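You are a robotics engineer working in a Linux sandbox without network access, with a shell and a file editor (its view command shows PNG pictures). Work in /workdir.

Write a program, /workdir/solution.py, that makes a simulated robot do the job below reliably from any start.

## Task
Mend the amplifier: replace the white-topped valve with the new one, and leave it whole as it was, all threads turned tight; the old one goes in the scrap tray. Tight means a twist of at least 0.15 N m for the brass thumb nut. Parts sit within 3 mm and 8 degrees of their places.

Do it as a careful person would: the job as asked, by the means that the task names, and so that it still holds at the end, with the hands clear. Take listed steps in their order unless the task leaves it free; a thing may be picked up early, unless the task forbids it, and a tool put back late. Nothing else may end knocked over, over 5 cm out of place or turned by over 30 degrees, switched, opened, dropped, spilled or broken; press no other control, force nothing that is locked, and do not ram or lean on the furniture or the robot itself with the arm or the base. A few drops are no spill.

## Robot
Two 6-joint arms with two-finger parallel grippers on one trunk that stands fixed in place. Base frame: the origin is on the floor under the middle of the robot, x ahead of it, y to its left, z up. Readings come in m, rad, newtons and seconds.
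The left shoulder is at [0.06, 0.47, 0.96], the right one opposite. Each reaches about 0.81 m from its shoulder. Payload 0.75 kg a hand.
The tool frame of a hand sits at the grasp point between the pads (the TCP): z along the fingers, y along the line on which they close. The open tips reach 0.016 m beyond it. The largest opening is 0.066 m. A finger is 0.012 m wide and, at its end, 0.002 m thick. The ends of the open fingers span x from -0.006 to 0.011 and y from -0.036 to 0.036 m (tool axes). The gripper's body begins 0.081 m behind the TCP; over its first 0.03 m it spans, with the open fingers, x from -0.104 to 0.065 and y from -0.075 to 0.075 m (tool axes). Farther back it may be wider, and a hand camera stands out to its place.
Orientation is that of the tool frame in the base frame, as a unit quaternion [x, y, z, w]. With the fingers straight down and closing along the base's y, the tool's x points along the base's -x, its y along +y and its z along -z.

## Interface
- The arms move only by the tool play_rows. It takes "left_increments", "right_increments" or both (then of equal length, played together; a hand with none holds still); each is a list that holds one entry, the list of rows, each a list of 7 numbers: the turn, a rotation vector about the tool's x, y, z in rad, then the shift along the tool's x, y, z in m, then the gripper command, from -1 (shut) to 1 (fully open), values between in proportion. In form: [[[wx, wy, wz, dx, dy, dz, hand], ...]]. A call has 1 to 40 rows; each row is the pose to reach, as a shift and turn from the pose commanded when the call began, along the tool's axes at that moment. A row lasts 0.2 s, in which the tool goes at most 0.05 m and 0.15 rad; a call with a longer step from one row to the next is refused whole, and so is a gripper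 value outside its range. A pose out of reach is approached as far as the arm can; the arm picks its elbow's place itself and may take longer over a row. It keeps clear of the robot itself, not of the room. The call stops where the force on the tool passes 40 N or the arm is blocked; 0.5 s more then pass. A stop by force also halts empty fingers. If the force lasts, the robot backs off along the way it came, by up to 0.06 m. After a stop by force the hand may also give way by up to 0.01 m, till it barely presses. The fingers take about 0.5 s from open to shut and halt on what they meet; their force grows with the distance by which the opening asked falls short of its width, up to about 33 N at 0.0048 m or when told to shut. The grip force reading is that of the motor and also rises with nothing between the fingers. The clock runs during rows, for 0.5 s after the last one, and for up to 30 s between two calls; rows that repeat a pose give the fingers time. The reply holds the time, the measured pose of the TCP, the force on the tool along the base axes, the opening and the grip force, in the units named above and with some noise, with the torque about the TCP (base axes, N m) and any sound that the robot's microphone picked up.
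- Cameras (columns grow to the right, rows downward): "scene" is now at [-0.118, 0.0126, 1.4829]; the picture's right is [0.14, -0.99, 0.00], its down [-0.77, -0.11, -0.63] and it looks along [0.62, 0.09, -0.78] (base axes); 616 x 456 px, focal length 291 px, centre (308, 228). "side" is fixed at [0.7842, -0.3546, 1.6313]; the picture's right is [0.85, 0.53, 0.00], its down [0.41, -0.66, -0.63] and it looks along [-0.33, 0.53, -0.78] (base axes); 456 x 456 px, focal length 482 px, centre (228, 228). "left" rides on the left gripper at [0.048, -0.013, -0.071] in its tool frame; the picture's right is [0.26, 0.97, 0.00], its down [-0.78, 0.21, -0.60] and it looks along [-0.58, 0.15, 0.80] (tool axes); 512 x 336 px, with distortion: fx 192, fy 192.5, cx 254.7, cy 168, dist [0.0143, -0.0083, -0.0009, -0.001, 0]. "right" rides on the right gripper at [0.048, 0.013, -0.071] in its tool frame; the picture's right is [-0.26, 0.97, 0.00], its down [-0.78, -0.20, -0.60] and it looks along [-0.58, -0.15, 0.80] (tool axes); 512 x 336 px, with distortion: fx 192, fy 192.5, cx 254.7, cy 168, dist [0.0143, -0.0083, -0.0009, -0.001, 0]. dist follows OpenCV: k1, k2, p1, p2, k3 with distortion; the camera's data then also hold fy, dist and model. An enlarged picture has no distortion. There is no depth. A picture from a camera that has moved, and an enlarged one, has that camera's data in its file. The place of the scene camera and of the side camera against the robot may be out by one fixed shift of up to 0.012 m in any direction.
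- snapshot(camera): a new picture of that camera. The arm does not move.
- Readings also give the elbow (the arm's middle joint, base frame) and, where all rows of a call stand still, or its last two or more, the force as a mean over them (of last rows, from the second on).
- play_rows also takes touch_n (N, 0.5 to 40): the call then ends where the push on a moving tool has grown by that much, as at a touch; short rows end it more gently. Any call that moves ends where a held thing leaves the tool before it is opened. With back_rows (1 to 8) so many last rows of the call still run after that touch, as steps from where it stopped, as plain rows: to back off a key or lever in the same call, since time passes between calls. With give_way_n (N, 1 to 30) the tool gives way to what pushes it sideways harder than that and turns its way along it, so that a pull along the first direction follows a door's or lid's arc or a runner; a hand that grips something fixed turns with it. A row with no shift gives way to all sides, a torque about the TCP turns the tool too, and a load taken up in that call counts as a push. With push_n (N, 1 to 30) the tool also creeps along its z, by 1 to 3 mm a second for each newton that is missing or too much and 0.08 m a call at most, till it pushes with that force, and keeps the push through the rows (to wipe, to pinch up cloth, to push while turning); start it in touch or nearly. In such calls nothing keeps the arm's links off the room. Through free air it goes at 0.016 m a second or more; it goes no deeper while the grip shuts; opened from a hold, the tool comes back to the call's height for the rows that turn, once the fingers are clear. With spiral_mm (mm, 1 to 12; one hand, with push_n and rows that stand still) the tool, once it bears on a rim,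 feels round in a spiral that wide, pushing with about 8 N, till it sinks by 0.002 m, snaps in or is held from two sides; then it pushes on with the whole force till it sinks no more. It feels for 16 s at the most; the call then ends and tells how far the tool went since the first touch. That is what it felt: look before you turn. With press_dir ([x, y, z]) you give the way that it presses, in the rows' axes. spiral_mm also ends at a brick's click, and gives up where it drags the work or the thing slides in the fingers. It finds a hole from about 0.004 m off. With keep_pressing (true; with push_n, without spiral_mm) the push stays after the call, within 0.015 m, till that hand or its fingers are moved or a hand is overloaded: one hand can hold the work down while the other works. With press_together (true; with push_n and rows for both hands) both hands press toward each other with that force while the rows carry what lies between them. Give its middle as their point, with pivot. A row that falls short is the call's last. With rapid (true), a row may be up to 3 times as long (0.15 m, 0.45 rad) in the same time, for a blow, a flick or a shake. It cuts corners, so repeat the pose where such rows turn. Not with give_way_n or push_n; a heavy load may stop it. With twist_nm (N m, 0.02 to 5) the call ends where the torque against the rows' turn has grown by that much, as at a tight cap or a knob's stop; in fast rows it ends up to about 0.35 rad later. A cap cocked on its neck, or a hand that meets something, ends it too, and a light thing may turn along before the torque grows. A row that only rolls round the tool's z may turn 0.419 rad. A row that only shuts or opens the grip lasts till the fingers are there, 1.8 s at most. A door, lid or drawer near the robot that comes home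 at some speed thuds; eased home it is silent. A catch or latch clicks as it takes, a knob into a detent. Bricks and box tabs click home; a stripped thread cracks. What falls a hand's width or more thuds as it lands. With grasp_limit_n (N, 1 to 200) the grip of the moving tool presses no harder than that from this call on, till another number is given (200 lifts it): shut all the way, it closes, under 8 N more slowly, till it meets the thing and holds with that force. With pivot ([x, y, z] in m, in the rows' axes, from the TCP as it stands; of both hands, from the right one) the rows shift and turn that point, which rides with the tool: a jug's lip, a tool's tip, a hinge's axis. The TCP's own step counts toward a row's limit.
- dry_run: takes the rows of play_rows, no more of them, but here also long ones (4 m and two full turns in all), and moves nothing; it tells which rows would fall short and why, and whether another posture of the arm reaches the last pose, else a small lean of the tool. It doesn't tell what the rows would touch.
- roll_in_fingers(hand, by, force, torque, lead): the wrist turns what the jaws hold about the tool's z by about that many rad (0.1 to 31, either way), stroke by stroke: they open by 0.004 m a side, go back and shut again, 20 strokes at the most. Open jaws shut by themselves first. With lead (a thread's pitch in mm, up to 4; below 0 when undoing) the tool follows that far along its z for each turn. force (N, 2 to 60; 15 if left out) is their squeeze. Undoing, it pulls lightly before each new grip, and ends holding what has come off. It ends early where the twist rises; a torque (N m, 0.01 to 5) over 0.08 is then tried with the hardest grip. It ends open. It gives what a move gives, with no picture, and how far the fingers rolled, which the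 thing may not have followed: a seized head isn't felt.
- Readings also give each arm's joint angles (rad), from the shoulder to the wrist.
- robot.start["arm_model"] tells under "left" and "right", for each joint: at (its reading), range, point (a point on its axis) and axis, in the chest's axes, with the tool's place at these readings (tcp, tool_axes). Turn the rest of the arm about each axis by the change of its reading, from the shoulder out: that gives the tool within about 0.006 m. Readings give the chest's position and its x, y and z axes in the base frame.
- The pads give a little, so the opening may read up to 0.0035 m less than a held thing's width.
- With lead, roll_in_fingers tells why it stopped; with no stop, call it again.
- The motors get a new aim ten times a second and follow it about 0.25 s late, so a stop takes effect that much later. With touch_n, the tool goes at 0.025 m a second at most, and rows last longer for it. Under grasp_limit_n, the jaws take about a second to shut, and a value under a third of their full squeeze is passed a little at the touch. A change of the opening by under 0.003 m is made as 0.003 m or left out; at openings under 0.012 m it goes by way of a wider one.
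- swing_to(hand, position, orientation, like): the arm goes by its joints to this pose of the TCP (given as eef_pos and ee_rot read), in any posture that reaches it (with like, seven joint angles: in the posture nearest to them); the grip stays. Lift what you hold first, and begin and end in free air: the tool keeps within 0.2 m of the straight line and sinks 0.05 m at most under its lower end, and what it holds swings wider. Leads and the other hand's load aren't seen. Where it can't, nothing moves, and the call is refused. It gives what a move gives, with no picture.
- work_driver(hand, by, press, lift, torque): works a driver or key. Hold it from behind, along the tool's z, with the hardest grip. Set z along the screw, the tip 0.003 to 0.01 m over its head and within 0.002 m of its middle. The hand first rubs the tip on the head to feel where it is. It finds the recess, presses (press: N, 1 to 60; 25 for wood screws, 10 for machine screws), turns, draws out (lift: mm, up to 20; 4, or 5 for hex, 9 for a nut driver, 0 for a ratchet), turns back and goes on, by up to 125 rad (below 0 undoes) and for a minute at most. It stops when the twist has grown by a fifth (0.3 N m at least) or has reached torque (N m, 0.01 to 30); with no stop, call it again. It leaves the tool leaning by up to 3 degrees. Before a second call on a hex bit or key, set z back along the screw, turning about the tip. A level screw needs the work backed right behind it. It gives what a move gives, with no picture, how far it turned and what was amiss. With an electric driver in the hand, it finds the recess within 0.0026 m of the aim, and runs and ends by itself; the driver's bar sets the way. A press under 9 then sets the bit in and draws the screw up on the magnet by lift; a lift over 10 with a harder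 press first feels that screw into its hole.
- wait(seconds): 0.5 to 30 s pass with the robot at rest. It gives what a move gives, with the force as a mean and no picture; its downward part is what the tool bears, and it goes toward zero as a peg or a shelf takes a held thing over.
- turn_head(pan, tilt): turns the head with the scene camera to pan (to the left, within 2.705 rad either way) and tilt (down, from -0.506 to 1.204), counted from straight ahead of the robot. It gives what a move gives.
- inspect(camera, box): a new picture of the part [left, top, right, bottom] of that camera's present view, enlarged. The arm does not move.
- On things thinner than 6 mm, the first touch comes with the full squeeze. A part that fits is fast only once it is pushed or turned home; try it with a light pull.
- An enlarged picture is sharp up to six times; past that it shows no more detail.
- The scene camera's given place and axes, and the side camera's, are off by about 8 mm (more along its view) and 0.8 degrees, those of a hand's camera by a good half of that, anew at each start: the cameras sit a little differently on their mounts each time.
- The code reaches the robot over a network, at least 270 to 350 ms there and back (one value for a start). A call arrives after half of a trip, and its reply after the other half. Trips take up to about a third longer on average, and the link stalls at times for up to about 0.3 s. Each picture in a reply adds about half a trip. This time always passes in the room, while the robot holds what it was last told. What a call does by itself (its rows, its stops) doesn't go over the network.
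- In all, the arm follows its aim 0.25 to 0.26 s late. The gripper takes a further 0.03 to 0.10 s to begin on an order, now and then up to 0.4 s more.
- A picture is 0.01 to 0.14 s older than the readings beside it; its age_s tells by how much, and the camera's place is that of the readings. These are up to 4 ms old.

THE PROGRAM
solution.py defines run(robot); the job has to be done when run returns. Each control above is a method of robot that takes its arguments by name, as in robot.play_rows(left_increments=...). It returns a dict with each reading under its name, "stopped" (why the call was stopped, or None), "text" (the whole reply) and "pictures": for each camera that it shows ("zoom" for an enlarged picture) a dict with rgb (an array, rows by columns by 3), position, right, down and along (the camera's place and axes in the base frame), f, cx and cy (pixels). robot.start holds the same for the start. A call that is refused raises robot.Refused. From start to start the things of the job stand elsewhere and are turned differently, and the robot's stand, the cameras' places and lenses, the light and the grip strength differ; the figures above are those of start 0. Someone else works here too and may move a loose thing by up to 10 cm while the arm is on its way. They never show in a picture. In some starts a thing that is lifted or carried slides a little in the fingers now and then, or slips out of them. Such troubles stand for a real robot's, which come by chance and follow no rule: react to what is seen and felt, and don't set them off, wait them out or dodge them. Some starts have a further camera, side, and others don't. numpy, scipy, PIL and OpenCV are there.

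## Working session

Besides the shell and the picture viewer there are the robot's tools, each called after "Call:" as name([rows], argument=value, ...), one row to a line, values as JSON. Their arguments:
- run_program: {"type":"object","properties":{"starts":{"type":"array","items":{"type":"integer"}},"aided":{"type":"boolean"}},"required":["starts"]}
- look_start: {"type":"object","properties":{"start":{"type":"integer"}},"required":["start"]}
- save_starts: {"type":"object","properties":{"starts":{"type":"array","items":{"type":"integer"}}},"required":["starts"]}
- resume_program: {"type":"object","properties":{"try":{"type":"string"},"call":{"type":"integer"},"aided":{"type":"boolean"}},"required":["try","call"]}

Start 0 reads:
clock: 0.0
left_eef_pos: [0.3117, 0.1695, 1.1311]
left_ee_rot: [0.001, 1.0, 0.005, -0.004]
left_force: [-0.2, 0.2, -0.3]
left_torque: [-0.01, 0.02, 0.0]
left_width: 0.066
left_finger_force: 0.0
left_joint angles: [0.874, 0.161, 0.0, 1.127, 0.0, 1.868, 0.871]
left_elbow: [0.1281, 0.388, 1.2469]
right_eef_pos: [0.2862, -0.0477, 1.0963]
right_ee_rot: [0.0, 1.0, -0.005, -0.003]
right_force: [0.2, 0.9, 0.4]
right_torque: [-0.03, 0.0, 0.07]
right_width: 0.066
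right_finger_force: 0.2
right_joint angles: [1.079, 0.52, 0.0, 0.693, 0.0, 1.943, 1.077]
right_elbow: [0.1552, -0.293, 1.1909]
chest position: [0.0001, -0.0001, 0.9599]
chest axes: [[1.0, -0.0002, 0.0], [0.0002, 1.0, 0.0], [0.0, 0.0, 1.0]]
head pan, tilt: [0.14, 0.894]
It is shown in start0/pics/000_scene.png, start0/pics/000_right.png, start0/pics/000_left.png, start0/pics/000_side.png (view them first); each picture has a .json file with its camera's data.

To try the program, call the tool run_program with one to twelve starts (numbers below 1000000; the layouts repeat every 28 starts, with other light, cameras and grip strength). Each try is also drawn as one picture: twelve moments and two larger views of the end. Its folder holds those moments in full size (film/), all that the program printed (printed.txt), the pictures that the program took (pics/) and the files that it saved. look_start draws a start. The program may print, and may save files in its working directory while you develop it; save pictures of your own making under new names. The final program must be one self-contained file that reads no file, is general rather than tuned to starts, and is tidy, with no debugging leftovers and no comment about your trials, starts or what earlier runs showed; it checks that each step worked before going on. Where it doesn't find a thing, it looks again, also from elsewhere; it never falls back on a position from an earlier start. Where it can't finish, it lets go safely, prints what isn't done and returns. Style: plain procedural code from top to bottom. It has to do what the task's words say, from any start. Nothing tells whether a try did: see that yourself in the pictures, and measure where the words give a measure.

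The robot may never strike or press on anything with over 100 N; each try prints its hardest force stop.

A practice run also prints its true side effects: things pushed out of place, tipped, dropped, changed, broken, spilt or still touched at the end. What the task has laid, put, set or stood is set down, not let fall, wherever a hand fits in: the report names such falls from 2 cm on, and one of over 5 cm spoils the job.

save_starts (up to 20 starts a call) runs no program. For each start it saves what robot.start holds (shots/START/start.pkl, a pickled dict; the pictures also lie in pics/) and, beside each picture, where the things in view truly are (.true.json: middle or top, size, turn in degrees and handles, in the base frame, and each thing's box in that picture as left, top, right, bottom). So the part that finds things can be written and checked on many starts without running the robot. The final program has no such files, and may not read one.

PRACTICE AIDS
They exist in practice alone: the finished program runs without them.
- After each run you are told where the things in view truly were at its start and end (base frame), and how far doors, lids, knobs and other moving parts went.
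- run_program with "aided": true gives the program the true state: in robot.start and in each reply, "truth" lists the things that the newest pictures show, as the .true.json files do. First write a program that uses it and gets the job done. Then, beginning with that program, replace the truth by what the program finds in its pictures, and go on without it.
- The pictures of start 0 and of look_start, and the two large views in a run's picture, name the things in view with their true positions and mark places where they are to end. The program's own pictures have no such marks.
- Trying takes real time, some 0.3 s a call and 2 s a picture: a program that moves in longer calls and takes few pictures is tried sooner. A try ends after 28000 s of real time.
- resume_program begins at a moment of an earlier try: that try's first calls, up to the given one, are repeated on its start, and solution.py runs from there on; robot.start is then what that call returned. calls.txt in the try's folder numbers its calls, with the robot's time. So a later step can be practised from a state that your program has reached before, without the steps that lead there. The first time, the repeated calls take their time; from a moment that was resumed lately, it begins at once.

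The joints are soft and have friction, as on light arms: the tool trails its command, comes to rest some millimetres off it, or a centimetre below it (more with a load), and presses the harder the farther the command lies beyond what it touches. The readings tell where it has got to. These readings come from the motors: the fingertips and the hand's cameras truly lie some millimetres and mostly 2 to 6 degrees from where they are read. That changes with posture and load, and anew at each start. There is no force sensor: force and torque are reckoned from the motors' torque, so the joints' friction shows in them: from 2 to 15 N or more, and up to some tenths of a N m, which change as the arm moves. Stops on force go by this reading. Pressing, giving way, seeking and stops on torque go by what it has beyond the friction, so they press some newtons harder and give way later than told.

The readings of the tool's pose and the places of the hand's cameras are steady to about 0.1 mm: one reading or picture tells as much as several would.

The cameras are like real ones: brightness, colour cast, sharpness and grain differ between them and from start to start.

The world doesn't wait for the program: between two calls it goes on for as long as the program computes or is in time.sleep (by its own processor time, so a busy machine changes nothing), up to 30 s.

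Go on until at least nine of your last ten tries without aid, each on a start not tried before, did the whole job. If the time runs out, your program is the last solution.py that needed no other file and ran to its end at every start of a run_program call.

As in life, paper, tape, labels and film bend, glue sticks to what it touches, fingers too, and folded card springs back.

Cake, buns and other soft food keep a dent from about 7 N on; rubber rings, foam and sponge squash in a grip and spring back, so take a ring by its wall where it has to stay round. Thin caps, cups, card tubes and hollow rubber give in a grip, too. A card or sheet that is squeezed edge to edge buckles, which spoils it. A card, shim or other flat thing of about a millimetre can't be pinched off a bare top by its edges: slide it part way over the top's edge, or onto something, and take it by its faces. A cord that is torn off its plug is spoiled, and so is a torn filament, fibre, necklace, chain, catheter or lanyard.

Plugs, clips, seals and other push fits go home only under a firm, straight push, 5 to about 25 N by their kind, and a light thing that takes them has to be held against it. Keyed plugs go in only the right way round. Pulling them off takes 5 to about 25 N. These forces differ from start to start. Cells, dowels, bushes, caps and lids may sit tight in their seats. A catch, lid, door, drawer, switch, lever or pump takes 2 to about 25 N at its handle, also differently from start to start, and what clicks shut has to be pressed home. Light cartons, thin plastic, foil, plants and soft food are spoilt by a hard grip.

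```bash
cd /workdir; ls -laR . | head -50; for f in start0/pics/*.json; do echo $f; cat $f; echo; done; nproc; python3 --version
```

```text
.:
total 16
drwxr-xr-x  4 agent agent 4096 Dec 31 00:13 .
drwxr-xr-x 22 root  root  4096 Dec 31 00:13 ..
drwxr-xr-x  2 agent agent 4096 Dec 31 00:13 pics
drwxr-xr-x  3 agent agent 4096 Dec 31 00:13 start0

./pics:
total 8
drwxr-xr-x 2 agent agent 4096 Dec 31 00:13 .
drwxr-xr-x 4 agent agent 4096 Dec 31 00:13 ..

./start0:
total 12
drwxr-xr-x 3 agent agent 4096 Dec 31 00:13 .
drwxr-xr-x 4 agent agent 4096 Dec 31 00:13 ..
drwxr-xr-x 2 agent agent 4096 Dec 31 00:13 pics

./start0/pics:
total 1380
drwxr-xr-x 2 agent agent   4096 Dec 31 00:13 .
drwxr-xr-x 3 agent agent   4096 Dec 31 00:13 ..
-rw-r--r-- 1 agent agent    274 Jan  1  1970 000_left.json
-rw-r--r-- 1 agent agent 252558 Jan  1  1970 000_left.png
-rw-r--r-- 1 agent agent    279 Jan  1  1970 000_right.json
-rw-r--r-- 1 agent agent 250820 Jan  1  1970 000_right.png
-rw-r--r-- 1 agent agent    197 Jan  1  1970 000_scene.json
-rw-r--r-- 1 agent agent 478740 Jan  1  1970 000_scene.png
-rw-r--r-- 1 agent agent    198 Jan  1  1970 000_side.json
-rw-r--r-- 1 agent agent 398374 Jan  1  1970 000_side.png
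start0/pics/000_left.json
{"position": [0.2636, 0.1557, 1.2026], "right": [-0.254, 0.9672, 0.0104], "down": [0.7796, 0.1984, 0.594], "along": [0.5725, 0.159, -0.8044], "f": 192.0, "cx": 254.7, "cy": 168.0, "fy": 192.5, "dist": [0.0143, -0.0083, -0.0009, -0.001, 0], "model": "radial", "age_s": 0.027}
start0/pics/000_right.json
{"position": [0.2382, -0.0348, 1.1671], "right": [0.2556, 0.9667, -0.0126], "down": [0.7787, -0.1981, 0.5952], "along": [0.5729, -0.162, -0.8034], "f": 192.0, "cx": 254.7, "cy": 168.0, "fy": 192.5, "dist": [0.0143, -0.0083, -0.0009, -0.001, 0], "model": "radial", "age_s": 0.031}
start0/pics/000_scene.json
{"position": [-0.118, 0.0126, 1.4829], "right": [0.1395, -0.9902, 0.0], "down": [-0.7722, -0.1088, -0.626], "along": [0.6199, 0.0873, -0.7798], "f": 291.4, "cx": 308.0, "cy": 228.0, "age_s": 0.028}
start0/pics/000_side.json
{"position": [0.7842, -0.3546, 1.6313], "right": [0.8468, 0.5318, 0.0], "down": [0.4132, -0.6579, -0.6296], "along": [-0.3348, 0.5332, -0.7769], "f": 482.2, "cx": 228.0, "cy": 228.0, "age_s": 0.038}
2
Python 3.13.15
```

View /workdir/start0/pics/000_scene.png

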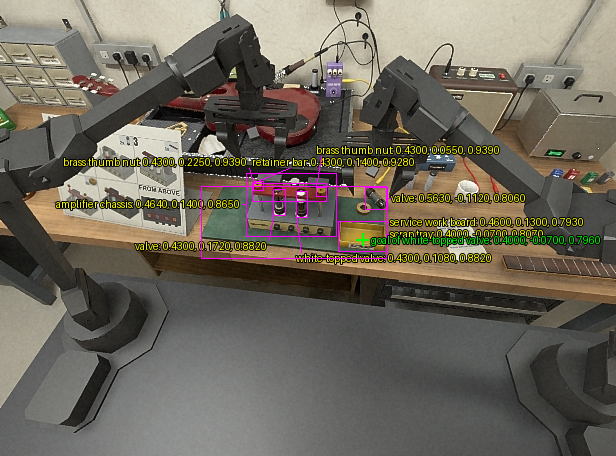

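View /workdir/start0/pics/000_right.png

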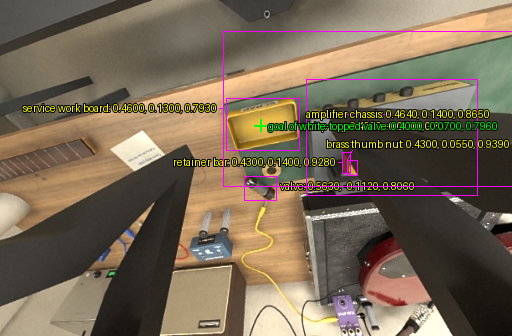

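View /workdir/start0/pics/000_left.png

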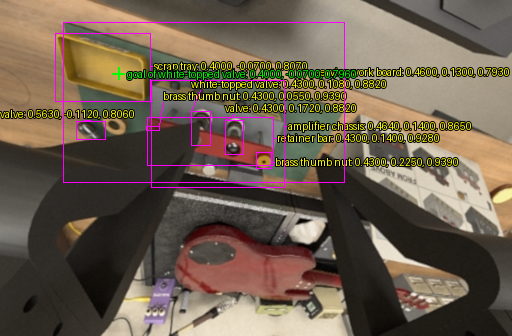

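View /workdir/start0/pics/000_side.png

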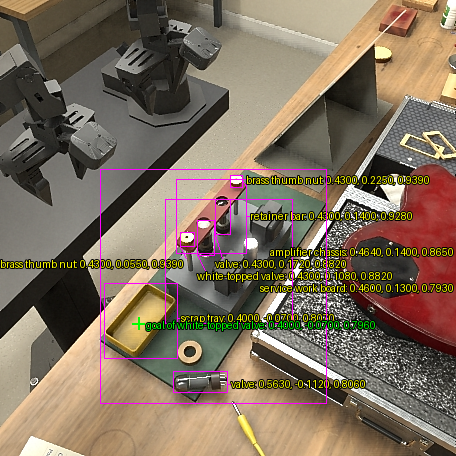

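Call:
save_starts(starts=[0,1,2,3,4,5,6,7,8,9,10,11,12,13])

```text
shots/0: start.pkl, pics/000_scene.true.json, pics/000_right.true.json, pics/000_left.true.json, pics/000_side.true.json
shots/1: start.pkl, pics/000_scene.true.json, pics/000_right.true.json, pics/000_left.true.json, pics/000_side.true.json
shots/2: start.pkl, pics/000_scene.true.json, pics/000_right.true.json, pics/000_left.true.json, pics/000_side.true.json
shots/3: start.pkl, pics/000_scene.true.json, pics/000_right.true.json, pics/000_left.true.json, pics/000_side.true.json
shots/4: start.pkl, pics/000_scene.true.json, pics/000_right.true.json, pics/000_left.true.json, pics/000_side.true.json
shots/5: start.pkl, pics/000_scene.true.json, pics/000_right.true.json, pics/000_left.true.json, pics/000_side.true.json
shots/6: start.pkl, pics/000_scene.true.json, pics/000_right.true.json, pics/000_left.true.json, pics/000_side.true.json
shots/7: start.pkl, pics/000_scene.true.json, pics/000_right.true.json, pics/000_left.true.json, pics/000_side.true.json
shots/8: start.pkl, pics/000_scene.true.json, pics/000_right.true.json, pics/000_left.true.json, pics/000_side.true.json
shots/9: start.pkl, pics/000_scene.true.json, pics/000_right.true.json, pics/000_left.true.json, pics/000_side.true.json
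shots/10: start.pkl, pics/000_scene.true.json, pics/000_right.true.json, pics/000_left.true.json, pics/000_side.true.json
shots/11: start.pkl, pics/000_scene.true.json, pics/000_right.true.json, pics/000_left.true.json, pics/000_side.true.json
shots/12: start.pkl, pics/000_scene.true.json, pics/000_right.true.json, pics/000_left.true.json, pics/000_side.true.json
shots/13: start.pkl, pics/000_scene.true.json, pics/000_right.true.json, pics/000_left.true.json, pics/000_side.true.json
```

```bash
cd /workdir; ls -R shots | head -40; cat shots/0/*/*scene*.true.json 2>/dev/null || find shots/0 -name '*.json' | xargs tail -n 100
```

```text
shots:
0
1
10
11
12
13
2
3
4
5
6
7
8
9

shots/0:
pics
start.pkl

shots/0/pics:
000_left.json
000_left.png
000_left.true.json
000_right.json
000_right.png
000_right.true.json
000_scene.json
000_scene.png
000_scene.true.json
000_side.json
000_side.png
000_side.true.json

shots/1:
pics
start.pkl

shots/1/pics:
000_left.json
{"time_s": 0.0, "things": [{"name": "retainer bar", "centre": [0.43, 0.14, 0.928], "size": [0.196, 0.038, 0.008], "yaw": -90.0, "tilt": 0, "foot_top_z": [0.924, 0.932], "box": [252, 183, 326, 201]}, {"name": "valve", "centre": [0.43, 0.172, 0.882], "size": [0.032, 0.032, 0.094], "yaw": -90.0, "tilt": 0, "foot_top_z": [0.835, 0.929], "box": [273, 189, 285, 215]}, {"name": "valve", "centre": [0.563, -0.112, 0.806], "size": [0.032, 0.032, 0.094], "yaw": -53.0, "tilt": 90, "foot_top_z": [0.783, 0.829], "box": [365, 187, 387, 209]}, {"name": "brass thumb nut", "centre": [0.43, 0.225, 0.939], "size": [0.025, 0.025, 0.014], "yaw": -90.0, "tilt": 0, "foot_top_z": [0.932, 0.946], "box": [253, 181, 263, 190]}, {"name": "brass thumb nut", "centre": [0.43, 0.055, 0.939], "size": [0.025, 0.025, 0.014], "yaw": -90.0, "tilt": 0, "foot_top_z":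 [0.932, 0.946], "box": [316, 187, 326, 196]}, {"name": "white-topped valve", "centre": [0.43, 0.108, 0.882], "size": [0.032, 0.032, 0.094], "yaw": -90.0, "tilt": 0, "foot_top_z": [0.835, 0.929], "box": [296, 191, 307, 217]}, {"name": "scrap", "top": [0.4, -0.07, 0.796], "size": [0.124, 0.069], "yaw": -90.0}, {"name": "scrap tray", "centre": [0.4, -0.07, 0.807], "size": [0.13, 0.075, 0.03], "yaw": -90.0, "tilt": 0, "foot_top_z": [0.792, 0.822], "box": [338, 221, 386, 251]}, {"name": "amplifier chassis", "centre": [0.464, 0.14, 0.865], "size": [0.25, 0.162, 0.147], "yaw": -90.0, "tilt": 0, "foot_top_z": [0.792, 0.939], "box": [246, 173, 336, 236]}, {"name": "service work board", "centre": [0.46, 0.13, 0.793], "size": [0.54, 0.22, 0.026], "yaw": -90.0, "tilt": 0, "foot_top_z": [0.78, 0.806], "box": [201, 186, 386, 258]}]}
```

Call:
save_starts(starts=[14,15,16,17,18,19,20,21,22,23,24,25,26,27])

```text
shots/14: start.pkl, pics/000_scene.true.json, pics/000_right.true.json, pics/000_left.true.json, pics/000_side.true.json
shots/15: start.pkl, pics/000_scene.true.json, pics/000_right.true.json, pics/000_left.true.json, pics/000_side.true.json
shots/16: start.pkl, pics/000_scene.true.json, pics/000_right.true.json, pics/000_left.true.json, pics/000_side.true.json
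shots/17: start.pkl, pics/000_scene.true.json, pics/000_right.true.json, pics/000_left.true.json, pics/000_side.true.json
shots/18: start.pkl, pics/000_scene.true.json, pics/000_right.true.json, pics/000_left.true.json, pics/000_side.true.json
shots/19: start.pkl, pics/000_scene.true.json, pics/000_right.true.json, pics/000_left.true.json, pics/000_side.true.json
shots/20: start.pkl, pics/000_scene.true.json, pics/000_right.true.json, pics/000_left.true.json, pics/000_side.true.json
shots/21: start.pkl, pics/000_scene.true.json, pics/000_right.true.json, pics/000_left.true.json, pics/000_side.true.json
shots/22: start.pkl, pics/000_scene.true.json, pics/000_right.true.json, pics/000_left.true.json, pics/000_side.true.json
shots/23: start.pkl, pics/000_scene.true.json, pics/000_right.true.json, pics/000_left.true.json, pics/000_side.true.json
shots/24: start.pkl, pics/000_scene.true.json, pics/000_right.true.json, pics/000_left.true.json, pics/000_side.true.json
shots/25: start.pkl, pics/000_scene.true.json, pics/000_right.true.json, pics/000_left.true.json, pics/000_side.true.json
shots/26: start.pkl, pics/000_scene.true.json, pics/000_right.true.json, pics/000_left.true.json, pics/000_side.true.json
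shots/27: start.pkl, pics/000_scene.true.json, pics/000_right.true.json, pics/000_left.true.json, pics/000_side.true.json
```

```bash
cd /workdir; cat > show.py <<'E'
import pickle,json,glob,numpy as np
for s in range(28):
    try: d=pickle.load(open(f'shots/{s}/start.pkl','rb'))
    except Exception as e: print(s,e); continue
    th={}
    for f in glob.glob(f'shots/{s}/pics/*.true.json'):
        for t in json.load(open(f))['things']:
            th[(t['name'],tuple(t.get('centre',t.get('top'))))]=t
    print('==',s,list(d['pictures']), d['left_eef_pos'],d['right_eef_pos'],d.get('chest position'), d['pictures']['scene']['position'])
    for k in sorted(th):
        t=th[k]
        if t['name']=='scrap':continue
        print('   ',t['name'],t.get('centre'),t['size'],t['yaw'],t.get('tilt'))
d=pickle.load(open(f'shots/0/start.pkl','rb'))
for k,v in d.items():
    if k!='pictures': print(k,':',v)
print({k:(v if k!='rgb' else v.shape) for k,v in d['pictures']['left'].items()})
E
python3 show.py
```

```text
== 0 ['scene', 'right', 'left', 'side'] [0.3117, 0.1695, 1.1311] [0.2862, -0.0477, 1.0963] [0.0001, -0.0001, 0.9599] [-0.118   0.0126  1.4829]
    amplifier chassis [0.464, 0.14, 0.865] [0.25, 0.162, 0.147] -90.0 0
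    brass thumb nut [0.43, 0.055, 0.939] [0.025, 0.025, 0.014] -90.0 0
    brass thumb nut [0.43, 0.225, 0.939] [0.025, 0.025, 0.014] -90.0 0
    retainer bar [0.43, 0.14, 0.928] [0.196, 0.038, 0.008] -90.0 0
    scrap tray [0.4, -0.07, 0.807] [0.13, 0.075, 0.03] -90.0 0
    service work board [0.46, 0.13, 0.793] [0.54, 0.22, 0.026] -90.0 0
    valve [0.43, 0.172, 0.882] [0.032, 0.032, 0.094] -90.0 0
    valve [0.563, -0.112, 0.806] [0.032, 0.032, 0.094] -53.0 90
    white-topped valve [0.43, 0.108, 0.882] [0.032, 0.032, 0.094] -90.0 0
== 1 ['scene', 'right', 'left', 'side'] [0.3022, 0.1854, 1.0976] [0.2773, -0.0862, 1.096] [0.0, -0.0001, 0.9601] [0.6778 0.0318 2.2895]
    amplifier chassis [0.414, 0.09, 0.865] [0.25, 0.162, 0.147] -90.0 0
    brass thumb nut [0.38, 0.005, 0.939] [0.025, 0.025, 0.014] -90.0 0
    brass thumb nut [0.38, 0.175, 0.939] [0.025, 0.025, 0.014] -90.0 0
    cavity cover [0.703, 0.14, 0.932] [0.12, 0.116, 0.002] -90.0 0
    retainer bar [0.38, 0.09, 0.928] [0.196, 0.038, 0.008] -90.0 0
    scrap tray [0.362, -0.126, 0.807] [0.13, 0.075, 0.03] -117.0 0
    service work board [0.41, 0.08, 0.793] [0.54, 0.22, 0.026] -90.0 0
    valve [0.38, 0.122, 0.882] [0.032, 0.032, 0.094] -90.0 0
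    valve [0.461, -0.185, 0.806] [0.032, 0.032, 0.094] 123.0 90
    white-topped valve [0.38, 0.058, 0.882] [0.032, 0.032, 0.094] -90.0 0
== 2 ['scene', 'right', 'left', 'side'] [0.3032, 0.1842, 1.0975] [0.286, -0.0518, 1.0959] [-0.0001, 0.0001, 0.9599] [0.8903 0.5937 2.2749]
    amplifier chassis [0.514, 0.14, 0.865] [0.25, 0.162, 0.147] -90.0 0
    brass thumb nut [0.48, 0.055, 0.939] [0.025, 0.025, 0.014] -90.0 0
    brass thumb nut [0.48, 0.225, 0.939] [0.025, 0.025, 0.014] -90.0 0
    retainer bar [0.48, 0.14, 0.928] [0.196, 0.038, 0.008] -90.0 0
    scrap tray [0.45, -0.07, 0.807] [0.13, 0.075, 0.03] -90.0 0
    service work board [0.51, 0.13, 0.793] [0.54, 0.22, 0.026] -90.0 0
    valve [0.48, 0.172, 0.882] [0.032, 0.032, 0.094] -90.0 0
    valve [0.664, -0.116, 0.795] [0.032, 0.032, 0.094] 33.0 91
    white-topped valve [0.48, 0.108, 0.882] [0.032, 0.032, 0.094] -90.0 0
== 3 ['scene', 'right', 'left', 'side'] [0.3078, 0.1758, 1.1347] [0.2776, -0.0849, 1.0962] [-0.0, -0.0001, 0.9601] [-0.1107  0.0229  1.4961]
    amplifier chassis [0.364, 0.09, 0.865] [0.25, 0.162, 0.147] -90.0 0
    brass thumb nut [0.33, 0.005, 0.939] [0.025, 0.025, 0.014] -90.0 0
    brass thumb nut [0.33, 0.175, 0.939] [0.025, 0.025, 0.014] -90.0 0
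    cavity cover [0.653, 0.14, 0.932] [0.12, 0.116, 0.002] -90.0 0
    lithium cell [0.55, -0.28, 0.819] [0.024, 0.024, 0.078] -10.0 0
    retainer bar [0.33, 0.09, 0.928] [0.196, 0.038, 0.008] -90.0 0
    scrap tray [0.341, -0.164, 0.807] [0.13, 0.075, 0.03] 88.0 0
    service work board [0.36, 0.08, 0.793] [0.54, 0.22, 0.026] -90.0 0
    valve [0.33, 0.122, 0.882] [0.032, 0.032, 0.094] -90.0 0
    valve [0.503, -0.137, 0.795] [0.032, 0.032, 0.094] 13.0 91
    white-topped valve [0.33, 0.058, 0.882] [0.032, 0.032, 0.094] -90.0 0
    yellow guitar plug [0.559, -0.175, 0.787] [0.013, 0.013, 0.079] 64.0 90
== 4 ['scene', 'right', 'left', 'side'] [0.273, 0.0979, 1.0975] [0.2633, -0.1215, 1.0972] [-0.0001, -0.0001, 0.96] [0.6146 0.1112 1.9748]
    amplifier chassis [0.364, 0.04, 0.865] [0.25, 0.162, 0.147] -90.0 0
    brass thumb nut [0.33, -0.045, 0.939] [0.025, 0.025, 0.014] -90.0 0
    brass thumb nut [0.33, 0.125, 0.939] [0.025, 0.025, 0.014] -90.0 0
    cavity cover [0.653, 0.09, 0.932] [0.12, 0.116, 0.002] -90.0 0
    retainer bar [0.33, 0.04, 0.928] [0.196, 0.038, 0.008] -90.0 0
    scrap tray [0.336, -0.217, 0.807] [0.13, 0.075, 0.03] -83.0 0
    service work board [0.36, 0.03, 0.793] [0.54, 0.22, 0.026] -90.0 0
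    valve [0.33, 0.072, 0.882] [0.032, 0.032, 0.094] -90.0 0
    valve [0.494, -0.208, 0.802] [0.032, 0.032, 0.094] 54.0 79
    white-topped valve [0.33, 0.008, 0.882] [0.032, 0.032, 0.094] -90.0 0
    yellow guitar plug [0.559, -0.225, 0.787] [0.013, 0.013, 0.079] -122.0 90
== 5 ['scene', 'right', 'left', 'side'] [0.311, 0.1702, 1.119] [0.2818, -0.0683, 1.0961] [-0.0, 0.0001, 0.96] [-0.0353  0.3231  1.9556]
    amplifier chassis [0.364, 0.09, 0.865] [0.25, 0.162, 0.147] -90.0 0
    brass thumb nut [0.33, 0.005, 0.939] [0.025, 0.025, 0.014] -90.0 0
    brass thumb nut [0.33, 0.175, 0.939] [0.025, 0.025, 0.014] -90.0 0
    cavity cover [0.653, 0.14, 0.932] [0.12, 0.116, 0.002] -90.0 0
    lithium cell [0.55, -0.28, 0.819] [0.024, 0.024, 0.078] -10.0 0
    retainer bar [0.33, 0.09, 0.928] [0.196, 0.038, 0.008] -90.0 0
    scrap tray [0.3, -0.12, 0.807] [0.13, 0.075, 0.03] -90.0 0
    service work board [0.36, 0.08, 0.793] [0.54, 0.22, 0.026] -90.0 0
    valve [0.33, 0.122, 0.882] [0.032, 0.032, 0.094] -90.0 0
    valve [0.519, -0.128, 0.795] [0.032, 0.032, 0.094] 169.0 91
    white-topped valve [0.33, 0.058, 0.882] [0.032, 0.032, 0.094] -90.0 0
    yellow guitar plug [0.559, -0.175, 0.787] [0.013, 0.013, 0.079] -121.0 90
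== 6 ['scene', 'right', 'left', 'side'] [0.2701, 0.1072, 1.0967] [0.2614, -0.1262, 1.0968] [0.0002, 0.0001, 0.9601] [0.6276 0.3051 1.9449]
    amplifier chassis [0.414, 0.04, 0.865] [0.25, 0.162, 0.147] -90.0 0
    brass thumb nut [0.38, -0.045, 0.939] [0.025, 0.025, 0.014] -90.0 0
    brass thumb nut [0.38, 0.125, 0.939] [0.025, 0.025, 0.014] -90.0 0
    retainer bar [0.38, 0.04, 0.928] [0.196, 0.038, 0.008] -90.0 0
    scrap tray [0.35, -0.17, 0.807] [0.13, 0.075, 0.03] -90.0 0
    service work board [0.41, 0.03, 0.793] [0.54, 0.22, 0.026] -90.0 0
    valve [0.286, 0.021, 0.802] [0.032, 0.032, 0.094] 176.0 104
    valve [0.38, 0.072, 0.882] [0.032, 0.032, 0.094] -90.0 0
    white-topped valve [0.38, 0.008, 0.882] [0.032, 0.032, 0.094] -90.0 0
== 7 ['scene', 'right', 'left', 'side'] [0.3103, 0.3251, 1.1531] [0.3003, -0.47, 1.1586] [0.0001, -0.0, 0.96] [0.3476 0.3122 2.1444]
    amplifier chassis [0.414, 0.19, 0.865] [0.25, 0.162, 0.147] -90.0 0
    brass thumb nut [0.38, 0.105, 0.939] [0.025, 0.025, 0.014] -90.0 0
    brass thumb nut [0.38, 0.275, 0.939] [0.025, 0.025, 0.014] -90.0 0Traceback (most recent call last):
  File "/workdir/show.py", line 13, in <module>
    print('   ',t['name'],t.get('centre'),t['size'],t['yaw'],t.get('tilt'))
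                                          ~^^^^^^^^
KeyError: 'size'
```

```bash
cd /workdir; cat > show.py <<'E'
import pickle,json,glob,numpy as np
for s in range(28):
    try: d=pickle.load(open(f'shots/{s}/start.pkl','rb'))
    except Exception as e: print(s,e); continue
    th={}
    for f in glob.glob(f'shots/{s}/pics/*.true.json'):
        for t in json.load(open(f))['things']:
            th[(t['name'],tuple(t.get('centre',t.get('top',[0]))))]=t
    p=d['pictures']
    print('==',s,'side' in p, 'L',d['left_eef_pos'],'R',d['right_eef_pos'], 'sc',p['scene']['position'],p['scene']['f'],p['scene']['rgb'].shape[:2], d.get('head pan, tilt'))
    out=[]
    for k in sorted(th):
        t=th[k]
        if t['name'] in('scrap','brass thumb nut','service work board','amplifier chassis','cavity cover'):continue
        if t['name']=='valve' and t['centre'][2]>.87: continue
        out.append(f"{t['name'][:7]} {t.get('centre')} {t.get('yaw')} {t.get('tilt')}" if 'size' in t else str(t))
    print('    ',' | '.join(out))
d=pickle.load(open(f'shots/0/start.pkl','rb'))
for k,v in d.items():
    if k!='pictures': print(k,':',v)
print({k:(v if k!='rgb' else v.shape) for k,v in d['pictures']['left'].items()})
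E
python3 show.py
```

```text
== 0 True L [0.3117, 0.1695, 1.1311] R [0.2862, -0.0477, 1.0963] sc [-0.118   0.0126  1.4829] 291.4 (456, 616) [0.14, 0.894]
     retaine [0.43, 0.14, 0.928] -90.0 0 | scrap t [0.4, -0.07, 0.807] -90.0 0 | valve [0.563, -0.112, 0.806] -53.0 90 | white-t [0.43, 0.108, 0.882] -90.0 0
== 1 True L [0.3022, 0.1854, 1.0976] R [0.2773, -0.0862, 1.096] sc [0.6778 0.0318 2.2895] 626.4 (456, 616) None
     retaine [0.38, 0.09, 0.928] -90.0 0 | scrap t [0.362, -0.126, 0.807] -117.0 0 | valve [0.461, -0.185, 0.806] 123.0 90 | white-t [0.38, 0.058, 0.882] -90.0 0
== 2 True L [0.3032, 0.1842, 1.0975] R [0.286, -0.0518, 1.0959] sc [0.8903 0.5937 2.2749] 626.4 (456, 616) None
     retaine [0.48, 0.14, 0.928] -90.0 0 | scrap t [0.45, -0.07, 0.807] -90.0 0 | valve [0.664, -0.116, 0.795] 33.0 91 | white-t [0.48, 0.108, 0.882] -90.0 0
== 3 True L [0.3078, 0.1758, 1.1347] R [0.2776, -0.0849, 1.0962] sc [-0.1107  0.0229  1.4961] 282.9 (456, 616) [0.234, 0.756]
     lithium [0.55, -0.28, 0.819] -10.0 0 | retaine [0.33, 0.09, 0.928] -90.0 0 | scrap t [0.341, -0.164, 0.807] 88.0 0 | valve [0.503, -0.137, 0.795] 13.0 91 | white-t [0.33, 0.058, 0.882] -90.0 0 | yellow  [0.559, -0.175, 0.787] 64.0 90
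== 4 True L [0.273, 0.0979, 1.0975] R [0.2633, -0.1215, 1.0972] sc [0.6146 0.1112 1.9748] 471.7 (456, 616) None
     retaine [0.33, 0.04, 0.928] -90.0 0 | scrap t [0.336, -0.217, 0.807] -83.0 0 | valve [0.494, -0.208, 0.802] 54.0 79 | white-t [0.33, 0.008, 0.882] -90.0 0 | yellow  [0.559, -0.225, 0.787] -122.0 90
== 5 True L [0.311, 0.1702, 1.119] R [0.2818, -0.0683, 1.0961] sc [-0.0353  0.3231  1.9556] 501.5 (456, 616) None
     lithium [0.55, -0.28, 0.819] -10.0 0 | retaine [0.33, 0.09, 0.928] -90.0 0 | scrap t [0.3, -0.12, 0.807] -90.0 0 | valve [0.519, -0.128, 0.795] 169.0 91 | white-t [0.33, 0.058, 0.882] -90.0 0 | yellow  [0.559, -0.175, 0.787] -121.0 90
== 6 True L [0.2701, 0.1072, 1.0967] R [0.2614, -0.1262, 1.0968] sc [0.6276 0.3051 1.9449] 509.1 (456, 616) None
     retaine [0.38, 0.04, 0.928] -90.0 0 | scrap t [0.35, -0.17, 0.807] -90.0 0 | valve [0.286, 0.021, 0.802] 176.0 104 | white-t [0.38, 0.008, 0.882] -90.0 0
== 7 True L [0.3103, 0.3251, 1.1531] R [0.3003, -0.47, 1.1586] sc [0.3476 0.3122 2.1444] 506.8 (456, 616) None
     {'name': 'job sheet', 'centre': [0.4, -0.315, 0.781], 'corners': [[0.484, -0.348, 0.78], [0.459, -0.246, 0.78], [0.316, -0.282, 0.78], [0.341, -0.384, 0.781]], 'top_z': 0.782, 'own_corners': [[0.316, -0.282, 0.78], [0.341, -0.384, 0.781], [0.484, -0.348, 0.78], [0.459, -0.246, 0.78]], 'lies_open': 1.0} | practic [0.325, -0.6, 0.79] -88.0 0 | retaine [0.38, 0.19, 0.928] -90.0 0 | valve [0.489, 0.003, 0.807] -39.0 91 | white-t [0.38, 0.158, 0.882] -90.0 0
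== 8 True L [0.2634, 0.1227, 1.139] R [0.2674, -0.1118, 1.1193] sc [0.624  0.3416 1.9898] 529.7 (456, 616) None
     retaine [0.43, 0.09, 0.928] -90.0 0 | scrap t [0.4, -0.12, 0.807] -90.0 0 | valve [0.534, -0.243, 0.795] 114.0 91 | white-t [0.43, 0.058, 0.882] -90.0 0
== 9 True L [0.3099, 0.7367, 1.085] R [0.2702, -0.1061, 1.097] sc [0.3357 0.2024 1.9954] 514.7 (456, 616) None
     amplifi [0.485, 0.58, 0.913] -90.0 0 | cross-h [0.675, 0.792, 0.79] -97.0 90 | retaine [0.43, 0.09, 0.928] -90.0 0 | scrap t [0.461, -0.183, 0.807] -42.0 0 | valve [0.605, -0.098, 0.795] 37.0 91 | wax tin [0.45, 1.01, 0.788] -90.0 0 | white-t [0.43, 0.058, 0.882] -90.0 0
== 10 True L [0.3012, 0.1864, 1.1232] R [0.2792, -0.0786, 1.0964] sc [0.4101 0.1493 1.9534] 566.6 (456, 616) None
     retaine [0.48, 0.14, 0.928] -90.0 0 | scrap t [0.45, -0.07, 0.807] -90.0 0 | valve [0.547, -0.113, 0.807] -43.0 91 | white-t [0.48, 0.108, 0.882] -90.0 0
== 11 True L [0.2729, 0.2268, 1.1503] R [0.2858, -0.0512, 1.0965] sc [ 0.4572 -0.0485  1.9375] 458.3 (456, 616) None
     lithium [0.55, -0.23, 0.819] -10.0 0 | retaine [0.33, 0.14, 0.928] -90.0 0 | scrap t [0.347, -0.138, 0.807] 130.0 0 | valve [0.251, 0.115, 0.806] -22.0 90 | white-t [0.33, 0.108, 0.882] -90.0 0 | yellow  [0.559, -0.125, 0.787] 62.0 90
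== 12 True L [0.2654, 0.1184, 1.1294] R [0.2714, -0.1019, 1.0974] sc [0.7699 0.1709 1.953 ] 512.3 (456, 616) None
     retaine [0.43, 0.09, 0.928] -90.0 0 | scrap t [0.437, -0.173, 0.807] 38.0 0 | valve [0.556, -0.226, 0.795] -98.0 91 | white-t [0.43, 0.058, 0.882] -90.0 0
== 13 True L [0.2984, 0.1911, 1.0979] R [0.2873, -0.0409, 1.096] sc [0.7369 0.357  1.9794] 510.9 (456, 616) None
     retaine [0.38, 0.14, 0.928] -90.0 0 | scrap t [0.358, -0.094, 0.807] 50.0 0 | valve [0.538, -0.171, 0.795] -28.0 91 | white-t [0.38, 0.108, 0.882] -90.0 0
== 14 True L [0.2625, 0.1249, 1.0967] R [0.2665, -0.1148, 1.097] sc [0.805  0.4842 1.8919] 501.2 (456, 616) None
     retaine [0.43, 0.09, 0.928] -90.0 0 | scrap t [0.4, -0.12, 0.807] -90.0 0 | valve [0.503, -0.16, 0.807] 165.0 91 | white-t [0.43, 0.058, 0.882] -90.0 0
== 15 True L [0.2831, 0.2127, 1.1503] R [0.2861, -0.0478, 1.0959] sc [0.4932 0.2897 2.0003] 581.1 (456, 616) None
     retaine [0.38, 0.14, 0.928] -90.0 0 | scrap t [0.537, -0.1, 0.804] -93.0 12 | valve [0.399, -0.091, 0.807] -76.0 91 | white-t [0.38, 0.108, 0.882] -90.0 0
== 16 True L [0.336, 0.3106, 1.1402] R [0.2898, -0.0266, 1.0907] sc [0.5966 0.3005 1.9872] 449.7 (456, 616) None
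     retaine [0.48, 0.19, 0.928] -90.0 0 | scrap t [0.45, -0.02, 0.807] -90.0 0 | valve [0.59, -0.055, 0.807] 109.0 91 | white-t [0.48, 0.158, 0.882] -90.0 0
== 17 True L [0.3252, 0.2639, 1.1278] R [0.2872, -0.0431, 1.0959] sc [0.7409 0.295  1.9311] 554.4 (456, 616) None
     retaine [0.43, 0.14, 0.928] -90.0 0 | scrap t [0.4, -0.07, 0.807] -90.0 0 | valve [0.559, -0.09, 0.806] 129.0 90 | white-t [0.43, 0.108, 0.882] -90.0 0
== 18 True L [0.2776, 0.0851, 1.0968] R [0.2627, -0.1224, 1.0975] sc [0.6379 0.0192 1.9354] 534.6 (456, 616) None
     retaine [0.38, 0.04, 0.928] -90.0 0 | scrap t [0.361, -0.185, 0.807] -54.0 0 | valve [0.545, -0.206, 0.801] -61.0 80 | white-t [0.38, 0.008, 0.882] -90.0 0
== 19 True L [0.3658, 0.2666, 1.0978] R [0.2884, -0.0346, 1.0963] sc [ 0.9581 -0.6078  1.8005] 626.4 (456, 616) None
     retaine [0.48, 0.19, 0.928] -90.0 0 | scrap t [0.45, -0.02, 0.807] -90.0 0 | valve [0.542, -0.082, 0.806] 30.0 90 | white-t [0.48, 0.158, 0.882] -90.0 0
== 20 True L [0.3106, 0.1711, 1.0972] R [0.281, -0.0712, 1.0962] sc [0.4645 0.0254 1.9809] 483.5 (456, 616) None
     lithium [0.55, -0.28, 0.819] -10.0 0 | retaine [0.33, 0.09, 0.928] -90.0 0 | scrap t [0.323, -0.16, 0.807] -92.0 0 | valve [0.421, -0.219, 0.795] -90.0 91 | white-t [0.33, 0.058, 0.882] -90.0 0 | yellow  [0.559, -0.175, 0.787] 62.0 90
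== 21 True L [0.2971, 0.194, 1.0973] R [0.2813, -0.0714, 1.0964] sc [0.6236 0.3566 1.9763] 532.7 (456, 616) None
     retaine [0.43, 0.09, 0.928] -90.0 0 | scrap t [0.379, -0.098, 0.807] 6.0 0 | valve [0.572, -0.16, 0.806] -36.0 110 | white-t [0.43, 0.058, 0.882] -90.0 0
== 22 True L [0.3215, 0.268, 1.1263] R [0.279, -0.0773, 1.0967] sc [0.4157 0.2375 1.9937] 480.2 (456, 616) None
     {'name': 'job sheet', 'centre': [0.35, -0.365, 0.781], 'corners': [[0.434, -0.398, 0.78], [0.409, -0.296, 0.78], [0.265, -0.332, 0.78], [0.291, -0.434, 0.781]], 'top_z': 0.782, 'own_corners': [[0.265, -0.332, 0.78], [0.291, -0.434, 0.781], [0.434, -0.398, 0.78], [0.409, -0.296, 0.78]], 'lies_open': 1.0} | lithium [0.55, -0.29, 0.819] 30.0 0 | lithium [0.55, -0.23, 0.819] -10.0 0 | retaine [0.33, 0.14, 0.928] -90.0 0 | scrap t [0.352, -0.153, 0.804] 5.0 13 | truss r [0.551, 0.479, 0.8] -8.0 90 | valve [0.415, -0.075, 0.841] -90.0 0 | white-t [0.33, 0.108, 0.882] -90.0 0 | yellow  [0.559, -0.125, 0.787] 62.0 90
== 23 True L [0.2797, 0.0782, 1.1246] R [0.2639, -0.1203, 1.0966] sc [0.9383 0.1387 2.2323] 626.4 (456, 616) None
     retaine [0.38, 0.04, 0.928] -90.0 0 | scrap t [0.35, -0.17, 0.807] -90.0 0 | valve [0.56, -0.193, 0.795] 173.0 91 | white-t [0.38, 0.008, 0.882] -90.0 0
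== 24 True L [0.3059, 0.1797, 1.1282] R [0.2671, -0.1132, 1.0974] sc [0.5622 0.2742 1.9609] 529.1 (456, 616) None
     retaine [0.38, 0.09, 0.928] -90.0 0 | scrap t [0.35, -0.12, 0.807] -90.0 0 | valve [0.493, -0.18, 0.807] 169.0 93 | white-t [0.38, 0.058, 0.882] -90.0 0
== 25 True L [0.2594, 0.1303, 1.119] R [0.2827, -0.0647, 1.0969] sc [0.5609 0.3375 2.0149] 532.4 (456, 616) None
     retaine [0.48, 0.14, 0.928] -90.0 0 | scrap t [0.45, -0.07, 0.807] -90.0 0 | valve [0.567, -0.192, 0.796] 54.0 91 | white-t [0.48, 0.108, 0.882] -90.0 0
== 26 True L [0.3043, 0.1828, 1.0975] R [0.2891, -0.0259, 1.0961] sc [0.583  0.0808 1.9463] 462.0 (456, 616) None
     retaine [0.38, 0.14, 0.928] -90.0 0 | scrap t [0.35, -0.07, 0.807] -90.0 0 | valve [0.569, -0.07, 0.795] 171.0 91 | white-t [0.38, 0.108, 0.882] -90.0 0
== 27 True L [0.2943, 0.1971, 1.0971] R [0.279, -0.0806, 1.0965] sc [0.7992 0.3684 1.9041] 512.9 (456, 616) None
     lithium [0.55, -0.28, 0.819] -10.0 0 | retaine [0.33, 0.09, 0.928] -90.0 0 | scrap t [0.316, -0.152, 0.807] -62.0 0 | valve [0.518, -0.136, 0.795] -23.0 91 | white-t [0.33, 0.058, 0.882] -90.0 0 | yellow  [0.559, -0.175, 0.787] -125.0 90
stopped : None
text : clock: 0.0
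left_eef_pos: [0.3117, 0.1695, 1.1311]
left_ee_rot: [0.001, 1.0, 0.005, -0.004]
left_force: [-0.2, 0.2, -0.3]
left_torque: [-0.01, 0.02, 0.0]
left_width: 0.066
left_finger_force: 0.0
left_joint angles: [0.874, 0.161, 0.0, 1.127, 0.0, 1.868, 0.871]
left_elbow: [0.1281, 0.388, 1.2469]
right_eef_pos: [0.2862, -0.0477, 1.0963]
right_ee_rot: [0.0, 1.0, -0.005, -0.003]
right_force: [0.2, 0.9, 0.4]
right_torque: [-0.03, 0.0, 0.07]
right_width: 0.066
right_finger_force: 0.2
right_joint angles: [1.079, 0.52, 0.0, 0.693, 0.0, 1.943, 1.077]
right_elbow: [0.1552, -0.293, 1.1909]
chest position: [0.0001, -0.0001, 0.9599]
chest axes: [[1.0, -0.0002, 0.0], [0.0002, 1.0, 0.0], [0.0, 0.0, 1.0]]
head pan, tilt: [0.14, 0.894]
clock : 0.0
left_eef_pos : [0.3117, 0.1695, 1.1311]
left_ee_rot : [0.001, 1.0, 0.005, -0.004]
left_force : [-0.2, 0.2, -0.3]
left_torque : [-0.01, 0.02, 0.0]
left_width : 0.066
left_finger_force : 0.0
left_joint angles : [0.874, 0.161, 0.0, 1.127, 0.0, 1.868, 0.871]
left_elbow : [0.1281, 0.388, 1.2469]
right_eef_pos : [0.2862, -0.0477, 1.0963]
right_ee_rot : [0.0, 1.0, -0.005, -0.003]
right_force : [0.2, 0.9, 0.4]
right_torque : [-0.03, 0.0, 0.07]
right_width : 0.066
right_finger_force : 0.2
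right_joint angles : [1.079, 0.52, 0.0, 0.693, 0.0, 1.943, 1.077]
right_elbow : [0.1552, -0.293, 1.1909]
chest position : [0.0001, -0.0001, 0.9599]
chest axes : [[1.0, -0.0002, 0.0], [0.0002, 1.0, 0.0], [0.0, 0.0, 1.0]]
head pan, tilt : [0.14, 0.894]
arm_model : {'left': {'at': [0.87371, 0.1597, 0.00017, 1.12678, -0.00087, 1.86803, 0.87109], 'range': [[-3.05433, 3.05433], [-1.81514, 1.22173], [0.0, 0.0], [0.03491, 3.10669], [-3.05433, 3.05433], [-1.8326, 2.19911], [-3.05433, 3.05433]], 'point': [[0.06, 0.47, -0.0481], [0.06, 0.47, 0.0], [0.06, 0.47, 0.0], [0.1284, 0.3883, 0.2867], [0.2516, 0.2411, 0.3428], [0.3132, 0.1675, 0.3709], [0.3124, 0.1686, 0.2661]], 'axis': [[0.0, 0.0, -1.0], [0.7668, 0.6419, 0.0], [0.0, 0.0, 0.0], [0.7668, 0.6419, 0.0], [-0.6162, 0.736, -0.2805], [0.7666, 0.6421, 0.0008], [0.0077, -0.0103, 0.9999]], 'slides': [False, False, False, False, False, False, False], 'tcp': [0.3118, 0.1696, 0.1711], 'tool_axes': [[-1.0, 0.0016, 0.0069], [0.0016, 0.9999, 0.0103], [-0.0069, 0.0103, -0.9999]]}, 'right': {'at': [1.07879, 0.51958, 0.00017, 0.6929, 0.00087, 1.9422, 1.07739], 'range': [[-3.05433, 3.05433], [-1.81514, 1.22173], [0.0, 0.0], [0.03491, 3.10669], [-3.05433, 3.05433], [-1.8326, 2.19911], [-3.05433, 3.05433]], 'point': [[0.06, -0.47, -0.048], [0.06, -0.47, 0.0], [0.06, -0.47, 0.0], [0.1548, -0.2931, 0.2308], [0.2433, -0.1281, 0.3009], [0.2875, -0.0455, 0.336], [0.2868, -0.0467, 0.2313]], 'axis': [[0.0, 0.0, 1.0], [-0.8814, 0.4724, 0.0], [0.0, 0.0, 0.0], [-0.8814, 0.4724, 0.0], [0.4425, 0.8254, 0.3506], [-0.8815, 0.4722, 0.0008], [-0.0069, -0.0112, -0.9999]], 'slides': [False, False, False, False, False, False, False], 'tcp': [0.2862, -0.0478, 0.1363], 'tool_axes': [[-1.0, -0.0009, 0.0061], [-0.0009, 0.9999, -0.0112], [-0.0061, -0.0112, -0.9999]]}}
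{'position': array([0.2636, 0.1557, 1.2026]), 'right': array([-0.254 ,  0.9672,  0.0104]), 'down': array([0.7796, 0.1984, 0.594 ]), 'along': array([ 0.5725,  0.159 , -0.8044]), 'f': 192.0, 'cx': 254.7, 'cy': 168.0, 'fy': 192.5, 'dist': array([ 0.0143, -0.0083, -0.0009, -0.001 ,  0.    ]), 'model': 'radial', 'age_s': 0.027, 'rgb': (336, 512, 3)}
```

```bash
cd /workdir; cat > mont.py <<'E'
import sys,cv2,numpy as np
def mont(files,cols,out,scale=1.0,labels=None):
    ims=[cv2.imread(f) if isinstance(f,str) else f for f in files]
    ims=[cv2.resize(i,None,fx=scale,fy=scale,interpolation=cv2.INTER_AREA if scale<1 else cv2.INTER_CUBIC) for i in ims]
    h=max(i.shape[0] for i in ims);w=max(i.shape[1] for i in ims)
    rows=(len(ims)+cols-1)//cols
    M=np.zeros((rows*h,cols*w,3),np.uint8)
    for k,i in enumerate(ims):
        r,c=divmod(k,cols)
        M[r*h:r*h+i.shape[0],c*w:c*w+i.shape[1]]=i
        l=labels[k] if labels else (files[k].split('/')[-1] if isinstance(files[k],str) else str(k))
        cv2.putText(M,str(l),(c*w+3,r*h+14),0,0.5,(0,0,0),3);cv2.putText(M,str(l),(c*w+3,r*h+14),0,0.5,(0,255,255),1)
    cv2.imwrite(out,M)
if __name__=='__main__':
    mont(sys.argv[4:],int(sys.argv[2]),sys.argv[1],float(sys.argv[3]))
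E
mkdir -p v; python3 -c "
from mont import *
mont([f'shots/{s}/pics/000_scene.png' for s in range(0,9)],3,'v/a.png',1,list(range(0,9)))
mont([f'shots/{s}/pics/000_side.png' for s in range(0,12)],4,'v/b.png',1,list(range(0,12)))
"
```

```text
(no output)
```

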